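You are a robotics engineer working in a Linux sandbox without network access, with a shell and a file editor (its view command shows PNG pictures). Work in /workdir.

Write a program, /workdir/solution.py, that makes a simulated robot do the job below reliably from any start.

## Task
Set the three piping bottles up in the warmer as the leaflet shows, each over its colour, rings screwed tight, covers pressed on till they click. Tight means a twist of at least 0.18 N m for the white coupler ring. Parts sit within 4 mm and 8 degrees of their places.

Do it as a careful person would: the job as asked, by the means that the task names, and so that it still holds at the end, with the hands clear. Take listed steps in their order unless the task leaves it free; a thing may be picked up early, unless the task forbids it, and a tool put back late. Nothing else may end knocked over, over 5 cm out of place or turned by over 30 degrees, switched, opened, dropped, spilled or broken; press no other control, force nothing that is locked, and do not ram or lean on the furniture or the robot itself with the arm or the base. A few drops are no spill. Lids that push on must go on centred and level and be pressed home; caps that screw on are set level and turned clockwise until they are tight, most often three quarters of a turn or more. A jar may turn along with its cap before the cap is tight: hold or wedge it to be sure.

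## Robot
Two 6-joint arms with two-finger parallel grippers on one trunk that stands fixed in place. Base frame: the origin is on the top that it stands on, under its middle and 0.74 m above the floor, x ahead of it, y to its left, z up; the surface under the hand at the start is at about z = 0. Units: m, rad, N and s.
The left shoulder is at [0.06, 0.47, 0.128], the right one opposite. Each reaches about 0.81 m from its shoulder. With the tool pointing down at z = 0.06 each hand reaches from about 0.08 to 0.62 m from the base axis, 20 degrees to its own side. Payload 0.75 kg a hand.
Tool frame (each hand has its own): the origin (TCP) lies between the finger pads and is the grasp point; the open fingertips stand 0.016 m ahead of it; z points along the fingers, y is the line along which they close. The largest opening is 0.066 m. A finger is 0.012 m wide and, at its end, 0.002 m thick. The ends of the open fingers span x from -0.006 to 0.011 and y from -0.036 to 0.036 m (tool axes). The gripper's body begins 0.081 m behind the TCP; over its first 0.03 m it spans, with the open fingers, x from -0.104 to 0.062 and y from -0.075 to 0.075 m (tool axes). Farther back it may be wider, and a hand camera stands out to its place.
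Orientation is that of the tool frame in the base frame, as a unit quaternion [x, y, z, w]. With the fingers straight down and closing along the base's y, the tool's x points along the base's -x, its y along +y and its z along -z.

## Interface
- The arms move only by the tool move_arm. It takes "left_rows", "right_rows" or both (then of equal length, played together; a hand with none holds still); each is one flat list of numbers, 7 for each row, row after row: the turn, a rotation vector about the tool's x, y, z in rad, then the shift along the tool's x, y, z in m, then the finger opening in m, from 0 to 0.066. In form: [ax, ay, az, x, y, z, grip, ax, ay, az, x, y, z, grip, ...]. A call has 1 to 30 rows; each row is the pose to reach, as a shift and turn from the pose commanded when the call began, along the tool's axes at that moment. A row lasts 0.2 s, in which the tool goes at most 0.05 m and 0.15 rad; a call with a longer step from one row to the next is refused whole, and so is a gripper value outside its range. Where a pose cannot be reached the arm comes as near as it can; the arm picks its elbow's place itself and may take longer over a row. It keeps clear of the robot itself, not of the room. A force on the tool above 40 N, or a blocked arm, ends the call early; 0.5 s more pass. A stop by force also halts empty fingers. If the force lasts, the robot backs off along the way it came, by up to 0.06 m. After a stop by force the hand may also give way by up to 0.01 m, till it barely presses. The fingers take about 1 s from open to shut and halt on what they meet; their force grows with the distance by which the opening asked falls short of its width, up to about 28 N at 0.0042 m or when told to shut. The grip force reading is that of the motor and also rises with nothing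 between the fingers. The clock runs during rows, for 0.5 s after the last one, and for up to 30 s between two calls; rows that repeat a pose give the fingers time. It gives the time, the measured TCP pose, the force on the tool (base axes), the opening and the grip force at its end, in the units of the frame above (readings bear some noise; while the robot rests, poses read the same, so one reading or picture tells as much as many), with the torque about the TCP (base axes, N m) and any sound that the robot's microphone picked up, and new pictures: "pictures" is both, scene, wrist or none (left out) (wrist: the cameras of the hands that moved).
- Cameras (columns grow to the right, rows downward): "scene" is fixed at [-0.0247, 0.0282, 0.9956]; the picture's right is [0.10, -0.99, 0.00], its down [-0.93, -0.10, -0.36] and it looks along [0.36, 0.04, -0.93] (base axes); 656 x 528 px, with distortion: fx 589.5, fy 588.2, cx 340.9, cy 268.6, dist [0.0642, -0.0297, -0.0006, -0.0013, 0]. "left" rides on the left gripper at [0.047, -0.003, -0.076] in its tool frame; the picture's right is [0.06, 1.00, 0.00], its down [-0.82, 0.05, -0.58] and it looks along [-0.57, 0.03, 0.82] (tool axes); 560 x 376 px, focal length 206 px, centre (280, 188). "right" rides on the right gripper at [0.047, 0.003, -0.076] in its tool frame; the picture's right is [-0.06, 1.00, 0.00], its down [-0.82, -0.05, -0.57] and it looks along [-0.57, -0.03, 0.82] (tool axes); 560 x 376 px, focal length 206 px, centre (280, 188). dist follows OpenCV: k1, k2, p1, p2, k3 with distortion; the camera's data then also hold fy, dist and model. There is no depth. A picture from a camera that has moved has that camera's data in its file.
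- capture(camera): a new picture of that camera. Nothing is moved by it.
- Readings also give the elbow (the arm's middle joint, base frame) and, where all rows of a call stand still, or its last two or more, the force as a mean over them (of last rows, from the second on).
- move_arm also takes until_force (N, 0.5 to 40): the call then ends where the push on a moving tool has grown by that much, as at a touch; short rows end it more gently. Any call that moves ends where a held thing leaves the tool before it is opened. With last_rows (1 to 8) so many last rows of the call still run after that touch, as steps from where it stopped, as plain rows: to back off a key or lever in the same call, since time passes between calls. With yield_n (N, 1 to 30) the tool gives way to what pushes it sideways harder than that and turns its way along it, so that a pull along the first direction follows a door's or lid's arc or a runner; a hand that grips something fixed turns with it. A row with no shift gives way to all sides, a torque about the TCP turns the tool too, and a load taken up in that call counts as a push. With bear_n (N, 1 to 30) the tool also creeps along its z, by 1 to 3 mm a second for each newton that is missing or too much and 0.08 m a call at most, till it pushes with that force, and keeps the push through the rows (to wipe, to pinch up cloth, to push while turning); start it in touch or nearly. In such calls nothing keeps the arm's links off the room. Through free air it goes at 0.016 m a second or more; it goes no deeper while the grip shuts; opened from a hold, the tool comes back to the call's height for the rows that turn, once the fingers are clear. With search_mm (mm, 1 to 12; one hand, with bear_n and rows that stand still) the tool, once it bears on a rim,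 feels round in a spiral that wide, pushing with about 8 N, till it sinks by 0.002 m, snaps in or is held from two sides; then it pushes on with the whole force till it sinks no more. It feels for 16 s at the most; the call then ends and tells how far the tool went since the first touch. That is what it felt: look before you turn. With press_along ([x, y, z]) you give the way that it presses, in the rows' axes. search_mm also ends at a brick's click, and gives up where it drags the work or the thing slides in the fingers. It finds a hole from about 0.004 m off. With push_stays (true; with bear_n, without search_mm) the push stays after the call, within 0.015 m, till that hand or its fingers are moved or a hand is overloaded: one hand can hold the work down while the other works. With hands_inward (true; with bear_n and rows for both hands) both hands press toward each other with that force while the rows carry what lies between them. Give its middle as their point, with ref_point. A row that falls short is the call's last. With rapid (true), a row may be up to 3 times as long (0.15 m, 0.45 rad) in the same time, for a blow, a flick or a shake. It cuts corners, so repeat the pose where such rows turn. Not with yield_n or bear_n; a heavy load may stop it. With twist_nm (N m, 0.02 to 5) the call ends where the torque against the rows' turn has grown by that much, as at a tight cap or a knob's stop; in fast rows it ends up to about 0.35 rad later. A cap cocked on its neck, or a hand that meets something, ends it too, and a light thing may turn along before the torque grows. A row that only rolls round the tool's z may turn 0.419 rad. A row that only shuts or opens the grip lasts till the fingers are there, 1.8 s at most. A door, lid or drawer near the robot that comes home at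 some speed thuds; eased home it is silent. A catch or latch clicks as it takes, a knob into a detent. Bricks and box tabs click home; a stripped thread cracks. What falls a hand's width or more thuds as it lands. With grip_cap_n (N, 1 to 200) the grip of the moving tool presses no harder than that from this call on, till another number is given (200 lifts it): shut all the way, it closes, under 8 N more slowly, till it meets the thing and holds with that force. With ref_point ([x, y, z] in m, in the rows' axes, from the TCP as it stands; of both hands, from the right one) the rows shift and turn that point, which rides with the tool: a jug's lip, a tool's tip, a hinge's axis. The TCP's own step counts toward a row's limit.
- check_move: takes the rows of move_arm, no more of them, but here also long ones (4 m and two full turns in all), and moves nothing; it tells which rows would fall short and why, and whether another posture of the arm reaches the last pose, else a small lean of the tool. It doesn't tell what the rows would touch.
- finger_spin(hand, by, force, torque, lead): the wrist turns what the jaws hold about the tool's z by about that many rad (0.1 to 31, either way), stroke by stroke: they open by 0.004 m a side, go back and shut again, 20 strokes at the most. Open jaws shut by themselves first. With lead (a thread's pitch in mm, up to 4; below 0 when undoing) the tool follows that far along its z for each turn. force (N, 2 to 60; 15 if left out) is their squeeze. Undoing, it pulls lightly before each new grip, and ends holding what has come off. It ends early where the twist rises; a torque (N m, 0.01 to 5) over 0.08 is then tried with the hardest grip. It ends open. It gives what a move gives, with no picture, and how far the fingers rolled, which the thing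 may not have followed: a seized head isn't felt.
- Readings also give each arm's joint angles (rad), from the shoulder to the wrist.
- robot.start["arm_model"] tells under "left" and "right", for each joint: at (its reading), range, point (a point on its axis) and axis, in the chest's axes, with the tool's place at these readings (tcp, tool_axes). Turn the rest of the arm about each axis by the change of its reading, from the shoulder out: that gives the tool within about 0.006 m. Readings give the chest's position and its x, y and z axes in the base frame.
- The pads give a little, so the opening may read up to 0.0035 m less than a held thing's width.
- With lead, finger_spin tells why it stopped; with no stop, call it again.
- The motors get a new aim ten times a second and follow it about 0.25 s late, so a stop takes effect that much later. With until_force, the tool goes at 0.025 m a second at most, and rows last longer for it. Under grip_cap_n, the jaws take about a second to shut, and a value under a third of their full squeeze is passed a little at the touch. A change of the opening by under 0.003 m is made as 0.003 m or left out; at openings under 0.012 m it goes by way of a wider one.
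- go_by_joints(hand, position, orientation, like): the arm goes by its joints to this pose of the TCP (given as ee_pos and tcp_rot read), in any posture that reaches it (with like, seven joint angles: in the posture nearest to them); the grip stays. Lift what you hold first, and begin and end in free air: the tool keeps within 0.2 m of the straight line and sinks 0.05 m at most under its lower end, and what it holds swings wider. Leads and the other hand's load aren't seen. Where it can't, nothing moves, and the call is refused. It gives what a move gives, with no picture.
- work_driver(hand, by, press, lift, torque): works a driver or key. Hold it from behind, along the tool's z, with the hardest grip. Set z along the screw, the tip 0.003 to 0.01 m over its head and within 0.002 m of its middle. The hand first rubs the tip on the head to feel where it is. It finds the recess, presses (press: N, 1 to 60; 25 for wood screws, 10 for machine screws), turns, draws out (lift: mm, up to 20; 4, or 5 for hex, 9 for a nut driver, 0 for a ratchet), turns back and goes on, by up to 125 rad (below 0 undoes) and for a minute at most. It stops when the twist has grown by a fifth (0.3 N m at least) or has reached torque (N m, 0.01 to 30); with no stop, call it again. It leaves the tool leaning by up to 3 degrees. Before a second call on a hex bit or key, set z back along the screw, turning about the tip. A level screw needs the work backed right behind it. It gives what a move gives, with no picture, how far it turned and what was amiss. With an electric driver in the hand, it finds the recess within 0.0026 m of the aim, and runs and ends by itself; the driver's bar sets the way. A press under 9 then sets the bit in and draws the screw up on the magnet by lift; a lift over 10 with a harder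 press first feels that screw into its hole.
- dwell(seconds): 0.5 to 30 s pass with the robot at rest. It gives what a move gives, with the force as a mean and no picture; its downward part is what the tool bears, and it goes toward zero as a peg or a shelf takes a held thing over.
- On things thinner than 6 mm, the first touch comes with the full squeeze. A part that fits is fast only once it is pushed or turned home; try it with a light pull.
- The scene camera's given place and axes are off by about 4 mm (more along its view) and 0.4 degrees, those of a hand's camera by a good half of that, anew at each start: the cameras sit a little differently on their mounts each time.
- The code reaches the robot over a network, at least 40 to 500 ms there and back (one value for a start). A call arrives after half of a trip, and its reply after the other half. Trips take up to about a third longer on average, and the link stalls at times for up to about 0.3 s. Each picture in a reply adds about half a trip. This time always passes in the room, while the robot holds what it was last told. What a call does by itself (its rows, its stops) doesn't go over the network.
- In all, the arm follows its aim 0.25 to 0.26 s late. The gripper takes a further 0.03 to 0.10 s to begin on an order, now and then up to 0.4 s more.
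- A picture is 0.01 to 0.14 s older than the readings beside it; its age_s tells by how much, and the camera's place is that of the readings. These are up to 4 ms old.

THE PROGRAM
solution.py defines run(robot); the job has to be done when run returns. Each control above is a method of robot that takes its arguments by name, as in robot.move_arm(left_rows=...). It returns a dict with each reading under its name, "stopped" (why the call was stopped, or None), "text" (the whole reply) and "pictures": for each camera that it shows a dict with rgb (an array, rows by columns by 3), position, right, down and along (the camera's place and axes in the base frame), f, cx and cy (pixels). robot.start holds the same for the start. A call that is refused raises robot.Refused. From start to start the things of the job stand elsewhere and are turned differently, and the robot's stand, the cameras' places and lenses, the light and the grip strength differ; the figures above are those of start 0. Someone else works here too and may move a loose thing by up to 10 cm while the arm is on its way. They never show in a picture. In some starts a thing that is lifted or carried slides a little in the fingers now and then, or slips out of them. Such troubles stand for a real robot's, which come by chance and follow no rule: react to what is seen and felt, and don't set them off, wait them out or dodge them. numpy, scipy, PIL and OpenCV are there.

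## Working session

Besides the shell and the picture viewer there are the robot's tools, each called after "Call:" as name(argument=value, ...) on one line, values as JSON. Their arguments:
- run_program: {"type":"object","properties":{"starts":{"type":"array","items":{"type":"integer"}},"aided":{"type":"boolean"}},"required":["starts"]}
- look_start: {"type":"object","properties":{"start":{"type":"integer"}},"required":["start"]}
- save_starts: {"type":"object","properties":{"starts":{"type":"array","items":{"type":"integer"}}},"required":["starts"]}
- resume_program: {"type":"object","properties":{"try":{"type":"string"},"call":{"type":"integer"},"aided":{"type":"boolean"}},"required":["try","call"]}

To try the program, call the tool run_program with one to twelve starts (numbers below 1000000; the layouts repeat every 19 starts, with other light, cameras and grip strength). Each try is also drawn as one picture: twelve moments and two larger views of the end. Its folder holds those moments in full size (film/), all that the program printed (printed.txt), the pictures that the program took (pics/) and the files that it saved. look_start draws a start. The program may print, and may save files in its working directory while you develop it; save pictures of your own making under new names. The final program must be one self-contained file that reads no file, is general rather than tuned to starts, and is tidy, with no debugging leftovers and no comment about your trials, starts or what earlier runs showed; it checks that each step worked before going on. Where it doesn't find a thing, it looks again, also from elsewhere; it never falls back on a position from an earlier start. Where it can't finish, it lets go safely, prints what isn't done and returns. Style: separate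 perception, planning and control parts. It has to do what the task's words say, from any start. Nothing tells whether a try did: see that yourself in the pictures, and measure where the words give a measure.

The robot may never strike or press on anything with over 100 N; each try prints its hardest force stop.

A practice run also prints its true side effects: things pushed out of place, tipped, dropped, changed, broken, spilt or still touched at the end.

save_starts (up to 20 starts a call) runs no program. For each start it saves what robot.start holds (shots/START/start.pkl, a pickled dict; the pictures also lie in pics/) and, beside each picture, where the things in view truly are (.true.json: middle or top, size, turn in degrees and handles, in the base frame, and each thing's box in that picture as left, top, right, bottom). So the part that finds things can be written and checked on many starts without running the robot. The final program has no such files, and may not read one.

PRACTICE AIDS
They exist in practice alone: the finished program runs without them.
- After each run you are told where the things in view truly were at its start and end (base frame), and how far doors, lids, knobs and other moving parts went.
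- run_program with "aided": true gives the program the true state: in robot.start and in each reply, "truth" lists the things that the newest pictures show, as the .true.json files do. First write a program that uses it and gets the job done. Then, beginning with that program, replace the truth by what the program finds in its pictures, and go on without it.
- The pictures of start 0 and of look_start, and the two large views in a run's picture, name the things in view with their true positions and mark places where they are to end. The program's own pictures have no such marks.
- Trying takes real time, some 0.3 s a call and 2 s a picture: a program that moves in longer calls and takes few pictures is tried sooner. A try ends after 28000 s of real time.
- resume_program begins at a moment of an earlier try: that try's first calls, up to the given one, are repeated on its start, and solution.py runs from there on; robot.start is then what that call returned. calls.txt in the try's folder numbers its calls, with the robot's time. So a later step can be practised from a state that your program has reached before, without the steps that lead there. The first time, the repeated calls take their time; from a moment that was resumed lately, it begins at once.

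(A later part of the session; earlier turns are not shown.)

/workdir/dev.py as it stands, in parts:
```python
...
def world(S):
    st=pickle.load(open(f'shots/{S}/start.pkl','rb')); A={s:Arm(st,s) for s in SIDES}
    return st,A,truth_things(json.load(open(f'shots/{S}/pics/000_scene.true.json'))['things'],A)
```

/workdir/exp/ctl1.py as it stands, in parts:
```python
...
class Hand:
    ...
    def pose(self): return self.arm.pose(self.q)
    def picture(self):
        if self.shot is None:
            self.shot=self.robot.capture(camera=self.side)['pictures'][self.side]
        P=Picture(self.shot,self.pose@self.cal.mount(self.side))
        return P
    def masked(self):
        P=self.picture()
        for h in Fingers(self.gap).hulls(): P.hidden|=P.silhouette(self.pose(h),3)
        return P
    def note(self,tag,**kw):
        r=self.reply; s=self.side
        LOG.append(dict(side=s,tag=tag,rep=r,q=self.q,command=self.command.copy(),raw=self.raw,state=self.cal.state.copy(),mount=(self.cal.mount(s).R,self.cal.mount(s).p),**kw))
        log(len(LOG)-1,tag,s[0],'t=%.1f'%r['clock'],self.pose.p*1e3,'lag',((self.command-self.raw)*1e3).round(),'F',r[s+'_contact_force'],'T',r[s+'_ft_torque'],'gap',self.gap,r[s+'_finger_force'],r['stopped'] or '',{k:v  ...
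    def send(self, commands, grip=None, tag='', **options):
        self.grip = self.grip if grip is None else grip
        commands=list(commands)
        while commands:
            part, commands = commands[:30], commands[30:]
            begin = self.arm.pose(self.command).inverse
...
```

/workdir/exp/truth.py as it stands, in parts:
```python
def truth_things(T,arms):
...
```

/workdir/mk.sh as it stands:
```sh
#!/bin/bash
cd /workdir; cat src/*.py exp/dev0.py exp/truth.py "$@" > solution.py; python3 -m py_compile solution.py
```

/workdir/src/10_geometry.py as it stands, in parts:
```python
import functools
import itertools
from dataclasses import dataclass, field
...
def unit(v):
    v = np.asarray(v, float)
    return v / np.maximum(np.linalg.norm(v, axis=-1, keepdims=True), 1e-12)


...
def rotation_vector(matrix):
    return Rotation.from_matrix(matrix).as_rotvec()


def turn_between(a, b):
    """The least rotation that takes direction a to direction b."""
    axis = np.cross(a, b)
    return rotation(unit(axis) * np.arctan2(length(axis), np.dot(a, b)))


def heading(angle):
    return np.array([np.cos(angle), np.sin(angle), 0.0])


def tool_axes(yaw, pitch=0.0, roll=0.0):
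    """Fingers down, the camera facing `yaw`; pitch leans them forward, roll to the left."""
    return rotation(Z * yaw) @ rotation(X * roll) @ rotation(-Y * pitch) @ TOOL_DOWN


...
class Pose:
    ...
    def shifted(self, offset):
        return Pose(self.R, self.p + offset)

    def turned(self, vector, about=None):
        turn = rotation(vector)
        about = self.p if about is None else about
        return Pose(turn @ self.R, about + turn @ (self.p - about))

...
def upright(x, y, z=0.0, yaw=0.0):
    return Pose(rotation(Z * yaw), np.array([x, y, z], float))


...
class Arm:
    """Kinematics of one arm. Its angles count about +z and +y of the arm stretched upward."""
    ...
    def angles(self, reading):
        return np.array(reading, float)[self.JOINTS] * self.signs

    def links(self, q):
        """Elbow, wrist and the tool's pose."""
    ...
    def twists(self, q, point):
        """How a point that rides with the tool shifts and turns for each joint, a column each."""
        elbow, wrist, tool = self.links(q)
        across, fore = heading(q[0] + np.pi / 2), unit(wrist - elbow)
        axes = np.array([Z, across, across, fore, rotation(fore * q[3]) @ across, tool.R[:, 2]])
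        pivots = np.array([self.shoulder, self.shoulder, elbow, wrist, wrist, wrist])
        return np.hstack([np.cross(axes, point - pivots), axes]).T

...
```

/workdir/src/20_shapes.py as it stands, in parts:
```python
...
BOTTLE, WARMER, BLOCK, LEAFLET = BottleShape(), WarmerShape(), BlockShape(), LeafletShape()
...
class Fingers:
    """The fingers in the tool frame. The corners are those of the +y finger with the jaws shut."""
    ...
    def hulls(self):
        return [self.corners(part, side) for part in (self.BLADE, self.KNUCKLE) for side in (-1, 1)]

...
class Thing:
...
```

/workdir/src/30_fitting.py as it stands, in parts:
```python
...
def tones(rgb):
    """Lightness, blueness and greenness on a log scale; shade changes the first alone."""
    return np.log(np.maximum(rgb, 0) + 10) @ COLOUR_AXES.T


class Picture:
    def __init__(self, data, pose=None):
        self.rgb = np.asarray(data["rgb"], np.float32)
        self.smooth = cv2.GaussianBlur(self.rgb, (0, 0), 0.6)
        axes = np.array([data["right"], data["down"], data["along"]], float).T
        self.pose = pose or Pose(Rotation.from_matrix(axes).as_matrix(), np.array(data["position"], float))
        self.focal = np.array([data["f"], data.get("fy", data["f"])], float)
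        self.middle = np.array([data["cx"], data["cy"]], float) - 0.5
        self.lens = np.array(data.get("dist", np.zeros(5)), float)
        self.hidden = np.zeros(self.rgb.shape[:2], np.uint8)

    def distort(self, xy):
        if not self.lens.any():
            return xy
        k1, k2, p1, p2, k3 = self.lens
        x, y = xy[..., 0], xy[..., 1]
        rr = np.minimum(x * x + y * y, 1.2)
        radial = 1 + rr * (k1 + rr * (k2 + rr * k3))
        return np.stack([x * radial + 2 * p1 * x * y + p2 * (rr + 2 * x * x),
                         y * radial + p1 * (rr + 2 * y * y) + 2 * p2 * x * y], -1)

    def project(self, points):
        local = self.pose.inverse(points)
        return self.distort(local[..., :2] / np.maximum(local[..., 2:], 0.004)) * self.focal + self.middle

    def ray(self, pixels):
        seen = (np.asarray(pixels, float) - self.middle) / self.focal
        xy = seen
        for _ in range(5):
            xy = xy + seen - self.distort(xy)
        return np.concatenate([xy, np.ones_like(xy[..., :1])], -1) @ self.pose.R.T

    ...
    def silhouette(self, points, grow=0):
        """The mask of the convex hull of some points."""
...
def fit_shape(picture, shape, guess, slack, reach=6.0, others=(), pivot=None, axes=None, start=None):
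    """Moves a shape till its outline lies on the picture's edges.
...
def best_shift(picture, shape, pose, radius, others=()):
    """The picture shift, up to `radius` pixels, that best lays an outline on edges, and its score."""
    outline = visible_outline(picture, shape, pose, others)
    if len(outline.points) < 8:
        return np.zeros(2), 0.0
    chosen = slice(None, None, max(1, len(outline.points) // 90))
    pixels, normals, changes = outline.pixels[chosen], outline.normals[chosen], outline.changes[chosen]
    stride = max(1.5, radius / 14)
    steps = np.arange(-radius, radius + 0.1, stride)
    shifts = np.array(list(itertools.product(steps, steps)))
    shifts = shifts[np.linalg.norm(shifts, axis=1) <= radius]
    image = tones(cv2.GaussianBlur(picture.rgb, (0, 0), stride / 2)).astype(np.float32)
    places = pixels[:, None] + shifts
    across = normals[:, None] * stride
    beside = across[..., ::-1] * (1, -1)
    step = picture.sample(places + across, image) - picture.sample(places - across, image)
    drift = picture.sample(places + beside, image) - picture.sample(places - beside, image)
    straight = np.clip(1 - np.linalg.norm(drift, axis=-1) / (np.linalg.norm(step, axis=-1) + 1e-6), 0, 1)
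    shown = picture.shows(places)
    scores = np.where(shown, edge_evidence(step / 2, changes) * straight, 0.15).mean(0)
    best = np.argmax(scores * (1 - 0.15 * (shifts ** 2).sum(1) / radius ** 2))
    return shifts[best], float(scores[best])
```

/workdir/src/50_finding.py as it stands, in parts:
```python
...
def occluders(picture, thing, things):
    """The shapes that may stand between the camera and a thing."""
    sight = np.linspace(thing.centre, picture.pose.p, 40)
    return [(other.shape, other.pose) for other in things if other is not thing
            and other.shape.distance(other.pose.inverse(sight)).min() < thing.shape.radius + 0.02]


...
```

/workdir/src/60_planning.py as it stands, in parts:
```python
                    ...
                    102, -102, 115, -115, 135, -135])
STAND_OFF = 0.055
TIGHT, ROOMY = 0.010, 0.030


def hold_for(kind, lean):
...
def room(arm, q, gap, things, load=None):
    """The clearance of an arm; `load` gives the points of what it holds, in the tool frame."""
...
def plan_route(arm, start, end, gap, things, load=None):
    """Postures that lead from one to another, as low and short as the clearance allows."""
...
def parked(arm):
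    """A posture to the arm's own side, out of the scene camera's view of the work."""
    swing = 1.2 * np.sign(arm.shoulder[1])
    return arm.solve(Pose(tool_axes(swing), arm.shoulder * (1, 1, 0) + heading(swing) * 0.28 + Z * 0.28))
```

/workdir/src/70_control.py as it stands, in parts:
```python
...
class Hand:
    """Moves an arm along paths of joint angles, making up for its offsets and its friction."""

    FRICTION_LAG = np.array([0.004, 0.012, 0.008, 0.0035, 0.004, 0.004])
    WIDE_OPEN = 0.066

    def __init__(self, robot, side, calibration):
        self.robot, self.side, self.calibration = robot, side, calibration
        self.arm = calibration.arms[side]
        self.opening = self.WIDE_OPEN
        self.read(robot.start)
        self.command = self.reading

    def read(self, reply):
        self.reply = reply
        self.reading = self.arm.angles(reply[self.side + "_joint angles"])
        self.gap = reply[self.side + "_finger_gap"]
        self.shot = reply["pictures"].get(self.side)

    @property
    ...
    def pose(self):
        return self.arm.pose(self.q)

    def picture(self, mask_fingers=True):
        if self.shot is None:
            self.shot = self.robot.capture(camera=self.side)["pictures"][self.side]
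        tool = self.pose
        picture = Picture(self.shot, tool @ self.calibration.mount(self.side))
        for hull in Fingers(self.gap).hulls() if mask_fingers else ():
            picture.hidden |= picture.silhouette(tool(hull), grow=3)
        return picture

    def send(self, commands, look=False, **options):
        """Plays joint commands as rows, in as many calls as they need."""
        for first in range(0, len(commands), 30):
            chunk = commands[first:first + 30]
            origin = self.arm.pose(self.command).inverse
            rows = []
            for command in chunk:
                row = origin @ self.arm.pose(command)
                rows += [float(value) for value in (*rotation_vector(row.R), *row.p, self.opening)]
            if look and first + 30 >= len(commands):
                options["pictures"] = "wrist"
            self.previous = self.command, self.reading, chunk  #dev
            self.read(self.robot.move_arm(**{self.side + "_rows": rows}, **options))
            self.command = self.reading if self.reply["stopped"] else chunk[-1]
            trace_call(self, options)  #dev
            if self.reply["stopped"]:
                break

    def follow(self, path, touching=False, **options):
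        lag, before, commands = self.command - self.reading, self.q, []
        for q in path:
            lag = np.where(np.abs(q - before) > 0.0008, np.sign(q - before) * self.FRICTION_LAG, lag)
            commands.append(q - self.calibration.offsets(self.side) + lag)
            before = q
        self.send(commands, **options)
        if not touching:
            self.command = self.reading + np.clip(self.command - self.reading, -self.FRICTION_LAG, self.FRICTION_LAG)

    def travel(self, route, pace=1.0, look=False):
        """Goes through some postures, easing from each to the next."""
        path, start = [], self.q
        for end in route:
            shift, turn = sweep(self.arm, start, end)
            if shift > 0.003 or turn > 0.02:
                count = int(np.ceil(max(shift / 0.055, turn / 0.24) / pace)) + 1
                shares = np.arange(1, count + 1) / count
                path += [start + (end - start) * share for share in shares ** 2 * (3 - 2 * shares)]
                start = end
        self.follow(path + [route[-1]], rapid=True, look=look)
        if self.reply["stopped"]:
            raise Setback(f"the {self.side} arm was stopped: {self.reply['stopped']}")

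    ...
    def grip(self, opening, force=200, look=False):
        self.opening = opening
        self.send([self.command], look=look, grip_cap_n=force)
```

```bash
cd /workdir; mkdir -p old; cp -r src old/src_v1; cat > src/40_calibration.py <<'E'


# ----------------------------------------------------------------------------
# Perception: calibrating the arms and their cameras on the fingers and the warmer
# ----------------------------------------------------------------------------
SIDES = ("left", "right")


def read_pose(reply, side):
    return Pose(Rotation.from_quat(reply[side + "_tcp_rot"]).as_matrix(),
                np.array(reply[side + "_ee_pos"], float))


def free_twists(axes, pivot, point):
    """How a point shifts and turns for shifts along, and turns about, three axes through a pivot."""
    return np.block([[axes, np.cross(axes.T, point - pivot).T], [np.zeros((3, 3)), axes]])


@dataclass
class Sighting:
    """Where a hand's picture shows the fingers or the warmer, in the camera's frame."""
    picture: Picture
    of_fingers: bool
    seen: Pose
    weight: np.ndarray


class Calibration:
    """Each arm's joint offsets and camera mount, and the warmer's place, by robust least squares."""

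    OFFSET_SPREAD = (0.015, 0.008, 0.008, 0.04, 0.03, 0.03)
    MOUNT_SPREAD = (0.0025, 0.0025, 0.0025, 0.005, 0.005, 0.005)
    SPREAD = np.array((OFFSET_SPREAD + MOUNT_SPREAD) * 2 + (1.0, 1.0, 3.0))
    NOISE = np.diag(np.array([0.0005] * 3 + [0.002] * 3) ** 2)
    OFFSETS = {"left": slice(0, 6), "right": slice(12, 18)}
    MOUNTS = {"left": slice(6, 12), "right": slice(18, 24)}
    PLACE = slice(24, 27)

    def __init__(self, start):
        self.arms = {side: Arm(start, side) for side in SIDES}
        self.given = {side: read_pose(start, side).inverse @ Picture(start["pictures"][side]).pose
                      for side in SIDES}
        self.state = np.zeros(27)
        self.information = np.diag(self.SPREAD ** -2)
        self.sightings = {}

    def offsets(self, side):
        return self.state[self.OFFSETS[side]]

    def mount(self, side):
        """The camera's pose in the tool frame."""
        change = self.state[self.MOUNTS[side]]
        return self.given[side].turned(change[3:]).shifted(change[:3])

    def tool(self, picture):
        return self.arms[picture.side].pose(picture.reading + self.offsets(picture.side))

    def place(self, picture):
        """Gives a hand's picture its camera's pose."""
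        if picture.side:
            picture.pose = self.tool(picture) @ self.mount(picture.side)

    @property
    def warmer(self):
        x, y, yaw = self.state[self.PLACE]
        return upright(x, y, 0, yaw)

    @warmer.setter
    def warmer(self, pose):
        self.state[self.PLACE] = *pose.p[:2], pose.yaw

    def jacobian(self, side, q, of_fingers=False):
        """How the miss between a sighting and what is expected shrinks with each unknown."""
        tool = self.arms[side].pose(q)
        point = tool.p if of_fingers else self.warmer.p
        jacobian = np.zeros((6, 27))
        jacobian[:, self.MOUNTS[side]] = -free_twists(tool.R, tool(self.mount(side).p), point)
        if not of_fingers:
            jacobian[:, self.OFFSETS[side]] = -self.arms[side].twists(q, point)
            jacobian[[0, 1, 5], self.PLACE] = np.eye(3)
        return jacobian

    def note(self, picture, of_fingers, fit):
        weight = np.linalg.solve(np.eye(6) + fit.information @ self.NOISE, fit.information)
        self.sightings[picture, of_fingers] = Sighting(picture, of_fingers, picture.pose.inverse @ fit.pose, weight)

    def solve(self):
        for tolerance in (1e4, 1e3, 100, 30, 12, 12, 12):
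            self.information = np.diag(self.SPREAD ** -2)
            pull = -self.information @ self.state
            for sighting in self.sightings.values():
                side = sighting.picture.side
                q = sighting.picture.reading + self.offsets(side)
                tool = self.arms[side].pose(q)
                seen = tool @ self.mount(side) @ sighting.seen
                expected = tool if sighting.of_fingers else self.warmer
                miss = np.r_[seen.p - expected.p, rotation_vector(seen.R @ expected.R.T)]
                weight = sighting.weight / (1 + miss @ sighting.weight @ miss / tolerance)
                jacobian = self.jacobian(side, q, sighting.of_fingers)
                self.information = self.information + jacobian.T @ weight @ jacobian
                pull += jacobian.T @ weight @ miss
                sighting.miss = miss, miss @ sighting.weight @ miss  #dev
            self.state = self.state + np.linalg.solve(self.information, pull)

    def see_fingers(self, picture):
        tool, camera = self.tool(picture), picture.pose.p
        fit = fit_shape(picture.unmasked(), Fingers(picture.gap), tool, [0.003] * 3 + [0.006] * 3,
                        reach=10, pivot=camera)
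        if fit.score > 0.6:
            shift = free_twists(np.eye(3), tool.p, camera)
            fit.information = shift.T @ fit.information @ shift
            self.note(picture, True, fit)

    def see_warmer(self, picture, things, radius):
        """Looks for the warmer within `radius` pixels of where it is expected."""
        guess = self.warmer
        others = occluders(picture, Thing("warmer", WARMER, guess), things)
        pixel = picture.project(guess(WARMER.centre))
        shift = best_shift(picture, WARMER, guess, radius, others)[0]
        aim = turn_between(unit(picture.ray(pixel)), unit(picture.ray(pixel + shift)))
        fit = fit_shape(picture, WARMER, guess.turned(rotation_vector(aim), picture.pose.p),
                        [0.01] * 3 + [0.06] * 3, reach=8 if radius > 10 else 4, others=others)
        if fit.score > 0.6 and fit.count > 50:
            self.note(picture, False, fit)
        else:
            self.sightings.pop((picture, False), None)

    def count(self, side):
        return sum(picture.side == side and not of_fingers for picture, of_fingers in self.sightings)
E
python3 - <<'E'
import re
p='src/30_fitting.py'; s=open(p).read()
s=s.replace('''    def __init__(self, data, pose=None):
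        self.rgb = np.asarray(data["rgb"], np.float32)
        self.smooth = cv2.GaussianBlur(self.rgb, (0, 0), 0.6)
        axes = np.array([data["right"], data["down"], data["along"]], float).T
        self.pose = pose or Pose(Rotation.from_matrix(axes).as_matrix(), np.array(data["position"], float))
''','''    """A picture with its camera; a hand's picture also keeps the arm's readings."""

    def __init__(self, data, side=None, reading=None, gap=None):
        self.side, self.reading, self.gap = side, reading, gap
        self.rgb = np.asarray(data["rgb"], np.uint8)
        self.smooth = cv2.GaussianBlur(self.rgb.astype(np.float32), (0, 0), 0.6)
        axes = np.array([data["right"], data["down"], data["along"]], float).T
        self.pose = Pose(Rotation.from_matrix(axes).as_matrix(), np.array(data["position"], float))
''')
s=s.replace('''    def distort(self, xy):''','''    def unmasked(self):
        twin = copy.copy(self)
        twin.hidden = np.zeros_like(self.hidden)
        return twin

    def distort(self, xy):''')
s=s.replace("image = tones(cv2.GaussianBlur(picture.rgb, (0, 0), stride / 2))","image = tones(cv2.GaussianBlur(picture.rgb.astype(np.float32), (0, 0), stride / 2))")
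open(p,'w').write(s)
p='src/10_geometry.py'; s=open(p).read()
s=s.replace("import functools\n","import copy\nimport functools\n")
open(p,'w').write(s)

p='src/70_control.py'; s=open(p).read()
s=s.replace('''    FRICTION_LAG = np.array([0.004, 0.012, 0.008, 0.0035, 0.004, 0.004])
''','')
s=s.replace('''        self.opening = self.WIDE_OPEN
''','''        self.opening = self.WIDE_OPEN
        self.sounds = []
''')
s=s.replace('''        self.shot = reply["pictures"].get(self.side)
''','''        self.force = np.array(reply[self.side + "_contact_force"], float)
        self.torque = np.array(reply[self.side + "_ft_torque"], float)
        self.shot = reply["pictures"].get(self.side)
        if reply.get("heard"):
            self.sounds.append(str(reply["heard"]))
''')
a=s.index("    def picture("); b=s.index("    def send(")
s=s[:a]+'''    def picture(self):
        """What the hand's camera shows now, with the fingers masked."""
        if self.shot is None:
            self.shot = self.robot.capture(camera=self.side)["pictures"][self.side]
        picture = Picture(self.shot, self.side, self.reading, self.gap)
        self.calibration.place(picture)
        for hull in Fingers(self.gap).hulls():
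            picture.hidden |= picture.silhouette(self.pose(hull), grow=3)
        return picture

    def friction_lag(self, q):
        """How far each joint trails its command; the shoulder's friction grows with its load."""
        elbow, wrist, tool = self.arm.links(q)
        lever = np.array([elbow, wrist, tool(-Z * 0.11)]) - self.arm.shoulder
        load = abs(lever @ heading(q[0]) @ (1.0, 0.5, 1.0))
        return np.array([0.001, 0.0038 + 0.0107 * load, 0.0072, 0.0022, 0.0032, 0.0024])

'''+s[b:]
a=s.index("    def follow("); b=s.index("    def travel(")
s=s[:a]+'''    def follow(self, path, touching=False, **options):
        """Goes along true joint angles. If `touching`, a push that builds up stays on record."""
        most = self.friction_lag(self.q)
        way, before, commands = np.clip((self.command - self.reading) / most, -1, 1), self.q, []
        for q in path:
            way = np.where(np.abs(q - before) > 0.0008, np.sign(q - before), way)
            commands.append(q - self.calibration.offsets(self.side) + way * self.friction_lag(q))
            before = q
        self.send(commands, **options)
        if not touching and not self.reply["stopped"]:
            self.command = self.reading + way * self.friction_lag(self.q)

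'''+s[b:]
open(p,'w').write(s)

p='src/60_planning.py'; s=open(p).read()
s+='''

def survey_postures(arm):
    """Postures, high over everything, from which the hand's camera sees its half of the table."""
    side = np.sign(arm.shoulder[1])
    places = ((0.17, 0.28, -0.2), (0.32, 0.22, -0.05), (0.43, 0.22, 0.25))
    postures = [arm.solve(Pose(tool_axes(0, pitch), np.array([x, y * side, 0.29]))) for x, y, pitch in places]
    return [q for q in postures if q is not None]


def views_of(arm, point, distances, things, lowest):
    """Postures from which the hand's camera has a point in the part of its picture that is clear."""
    views = []
    for yaw, pitch, roll, distance in itertools.product(
            np.radians(np.arange(0, 360, 30)), (-0.35, 0.0, 0.4, 0.8), (-0.3, 0.0, 0.3), distances):
        axes = tool_axes(yaw, pitch, roll)
        place = point - axes @ (CAMERA_PLACE + CLEAR_SIGHT * distance)
        q = arm.solve(Pose(axes, place), spare=0.01) if place[2] > lowest else None
        if (q is not None and abs(q[3]) < 1.6 and q[4] > 0.3 and abs(q[5]) < 2.7
                and room(arm, q, OPEN, things) > 0.04):
            views.append((q, distance))
    return views


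def tour(start, postures):
    """The postures in an order that keeps the ways between them short."""
    left, order = list(postures), []
    while left:
        left.sort(key=lambda q: -np.abs(q - start).max())
        start = left.pop()
        order.append(start)
    return order


def calibration_views(calibration, side, things, count):
    """The views of the warmer that tell most about an arm's offsets."""
    options = []
    for q, distance in views_of(calibration.arms[side], calibration.warmer(WARMER.centre),
                                (0.2, 0.27, 0.36, 0.46), things, 0.15):
        noise = np.array([0.0005] * 3 + [0.003] * 3) * (distance / 0.2) ** 1.5
        jacobian = calibration.jacobian(side, q) / noise[:, None]
        options.append((q, jacobian.T @ jacobian))
    information, chosen = calibration.information, []
    for _ in range(min(count, len(options))):
        best = int(np.argmax([np.linalg.slogdet(information + gain)[1] for _, gain in options]))
        q, gain = options.pop(best)
        information = information + gain
        chosen.append(q)
    return chosen
'''
s=s.replace("STAND_OFF = 0.055\n","STAND_OFF = 0.055\nOPEN = 0.066\nCAMERA_PLACE, CLEAR_SIGHT = np.array([0.047, 0.0, -0.076]), unit([-0.25, 0.0, 0.95])\n")
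open(p,'w').write(s)
E
cat > exp/dev0.py <<'E'

import pickle, time, os, sys
np.set_printoptions(precision=1,suppress=True,linewidth=200)
OUT=open('log.txt','w'); PK=open('log.pkl','wb'); COUNT=[0]; TRUTH={}
def trace(*a): print(*a,file=OUT,flush=True)
def pack(pics): return {k:{**v,'rgb':cv2.imencode('.png',np.asarray(v['rgb']),[16,1])[1]} for k,v in pics.items()}
def record(**e): pickle.dump(e,PK); PK.flush()
def trace_call(h,options):
    r=h.reply; s=h.side; c=h.calibration
    f=sys._getframe(1); names=[]
    while f and f.f_code.co_name!='run': names.append(f.f_code.co_name); f=f.f_back
    tag='<'.join([n for n in names if n not in('send','follow')][:3])
    record(n=COUNT[0],side=s,tag=tag,rep={**r,'pictures':pack(r['pictures'])},q=h.q,command=h.command.copy(),raw=h.reading,state=c.state.copy(),mount=(c.mount(s).R,c.mount(s).p),options=dict(options),previous=getattr(h,'previous',None))
    extra={k:v for k,v in r.items() if not k.startswith(('left','right','chest')) and k not in('stopped','text','clock','pictures','truth')}
    trace(COUNT[0],tag,s[0],'t=%.0f'%r['clock'],h.pose.p*1e3,'F',r[s+'_contact_force'],'Tz',r[s+'_ft_torque'][2],'gap',h.gap,(r['stopped'] or '')[:110],extra or ''); COUNT[0]+=1
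def trace_scene(r): record(scene=pack(r['pictures']),truth=r.get('truth')); trace('   scene picture')
def trace_fit(what,fit,expected,shape):
    record(fit=(what,fit.pose.R,fit.pose.p,fit.score))
    trace('   fit',what,'%.2f n=%d'%(fit.score,fit.count),(fit.pose(Z*shape.height/2)-expected(Z*shape.height/2))*1e3,np.degrees(rotation_vector(fit.pose.R@expected.R.T)))
E
cat > exp/e13.py <<'E'

def run(robot):
    cal=Calibration(robot.start); H={s:Hand(robot,s,cal) for s in SIDES}
    record(start={**robot.start,'pictures':pack(robot.start['pictures'])})
    fixed=truth_things([],cal.arms); pics=[]
    def go(h,q,things,look=True): h.travel(plan_route(h.arm,h.q,q,h.gap,things),look=look)
    for s in SIDES:
        h=H[s]; cal.see_fingers(h.picture()); h.grip(.04,look=True); cal.see_fingers(h.picture()); h.opening=OPEN
    cal.solve()
    go(H['left'],parked(H['left'].arm),fixed,False)
    for s in ('right','left'):
        h=H[s]
        for q in survey_postures(h.arm)[::-1]: go(h,q,fixed); pics.append(h.picture())
        go(h,parked(h.arm),fixed,False)
    r=robot.capture(camera='scene'); trace_scene(r); things=truth_things(r['truth'],cal.arms)
    cal.warmer=[t for t in things if t.kind=='warmer'][0].pose
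    bottles=[t for t in things if t.kind=='bottle']
    for P in pics: cal.see_warmer(P,bottles,30)
    cal.solve()
    for s in SIDES:
        h=H[s]
        for q in tour(h.q,calibration_views(cal,s,things,6)):
            go(h,q,things); P=h.picture(); pics.append(P); cal.see_warmer(P,bottles,25); cal.solve()
        go(h,parked(h.arm),things,False)
    print(cal.count('left'),cal.count('right'),[round(x.miss[1]) for x in cal.sightings.values()])
E
./mk.sh exp/e13.py; python3 - <<'E'
from dev import *
st,A,T=world(0)
print([len(survey_postures(a)) for a in A.values()])
c=Calibration(st); c.warmer=T[0].pose; t=time.time(); print(np.array(calibration_views(c,'right',T,6)),time.time()-t)
for S in range(19):
    st=pickle.load(open(f'shots/{S}/start.pkl','rb')); print(st['left_ee_pos'],st['right_ee_pos'],end=' | ')
E
```

```text
[3, 3]
[[ 1.05  0.71  0.66 -0.07  1.32  2.57]
 [ 0.79  0.69  0.78  0.38  1.36 -0.22]
 [ 1.18  0.61  0.91 -0.34  1.26  0.11]
 [ 1.06  0.72  0.64 -0.17  1.35 -2.03]
 [ 0.63  0.06  1.91  0.88  0.64 -1.66]
 [ 0.9   0.77  0.56  0.22  1.41  1.91]] 0.08271408081054688
[0.3291, 0.1257, 0.2258] [0.3379, -0.1009, 0.2258] | [0.3383, 0.0977, 0.2515] [0.3278, -0.1295, 0.2618] | [0.2706, 0.2276, 0.3134] [0.3422, -0.0856, 0.2254] | [0.3406, 0.0914, 0.226] [0.2983, -0.1889, 0.2958] | [0.3101, 0.2805, 0.287] [0.2886, -0.0128, 0.2247] | [0.2872, 0.0253, 0.2249] [0.4182, -0.3197, 0.2272] | [0.331, 0.1219, 0.2259] [0.3256, -0.1351, 0.2747] | [0.3235, 0.142, 0.2761] [0.3331, -0.1164, 0.2259] | [0.3545, 0.2203, 0.227] [0.3215, -0.1458, 0.2264] | [0.3398, 0.0943, 0.2255] [0.3183, -0.1524, 0.2261] | [0.2836, 0.0541, 0.2768] [0.2784, -0.2181, 0.3053] | [0.3099, 0.1699, 0.2853] [0.3264, -0.1332, 0.2253] | [0.3621, 0.2071, 0.2267] [0.3236, -0.1386, 0.2265] | [0.3174, 0.1541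, 0.2257] [0.3072, -0.1732, 0.2662] | [0.3364, 0.1053, 0.2256] [0.3271, -0.1309, 0.2258] | [0.3368, 0.1029, 0.2518] [0.3146, -0.1591, 0.2266] | [0.3471, 0.0631, 0.2251] [0.3161, -0.1567, 0.2268] | [0.2814, 0.0636, 0.2752] [0.2766, -0.2202, 0.3083] | [0.3332, 0.1149, 0.2488] [0.3191, -0.1495, 0.2264] | 
```

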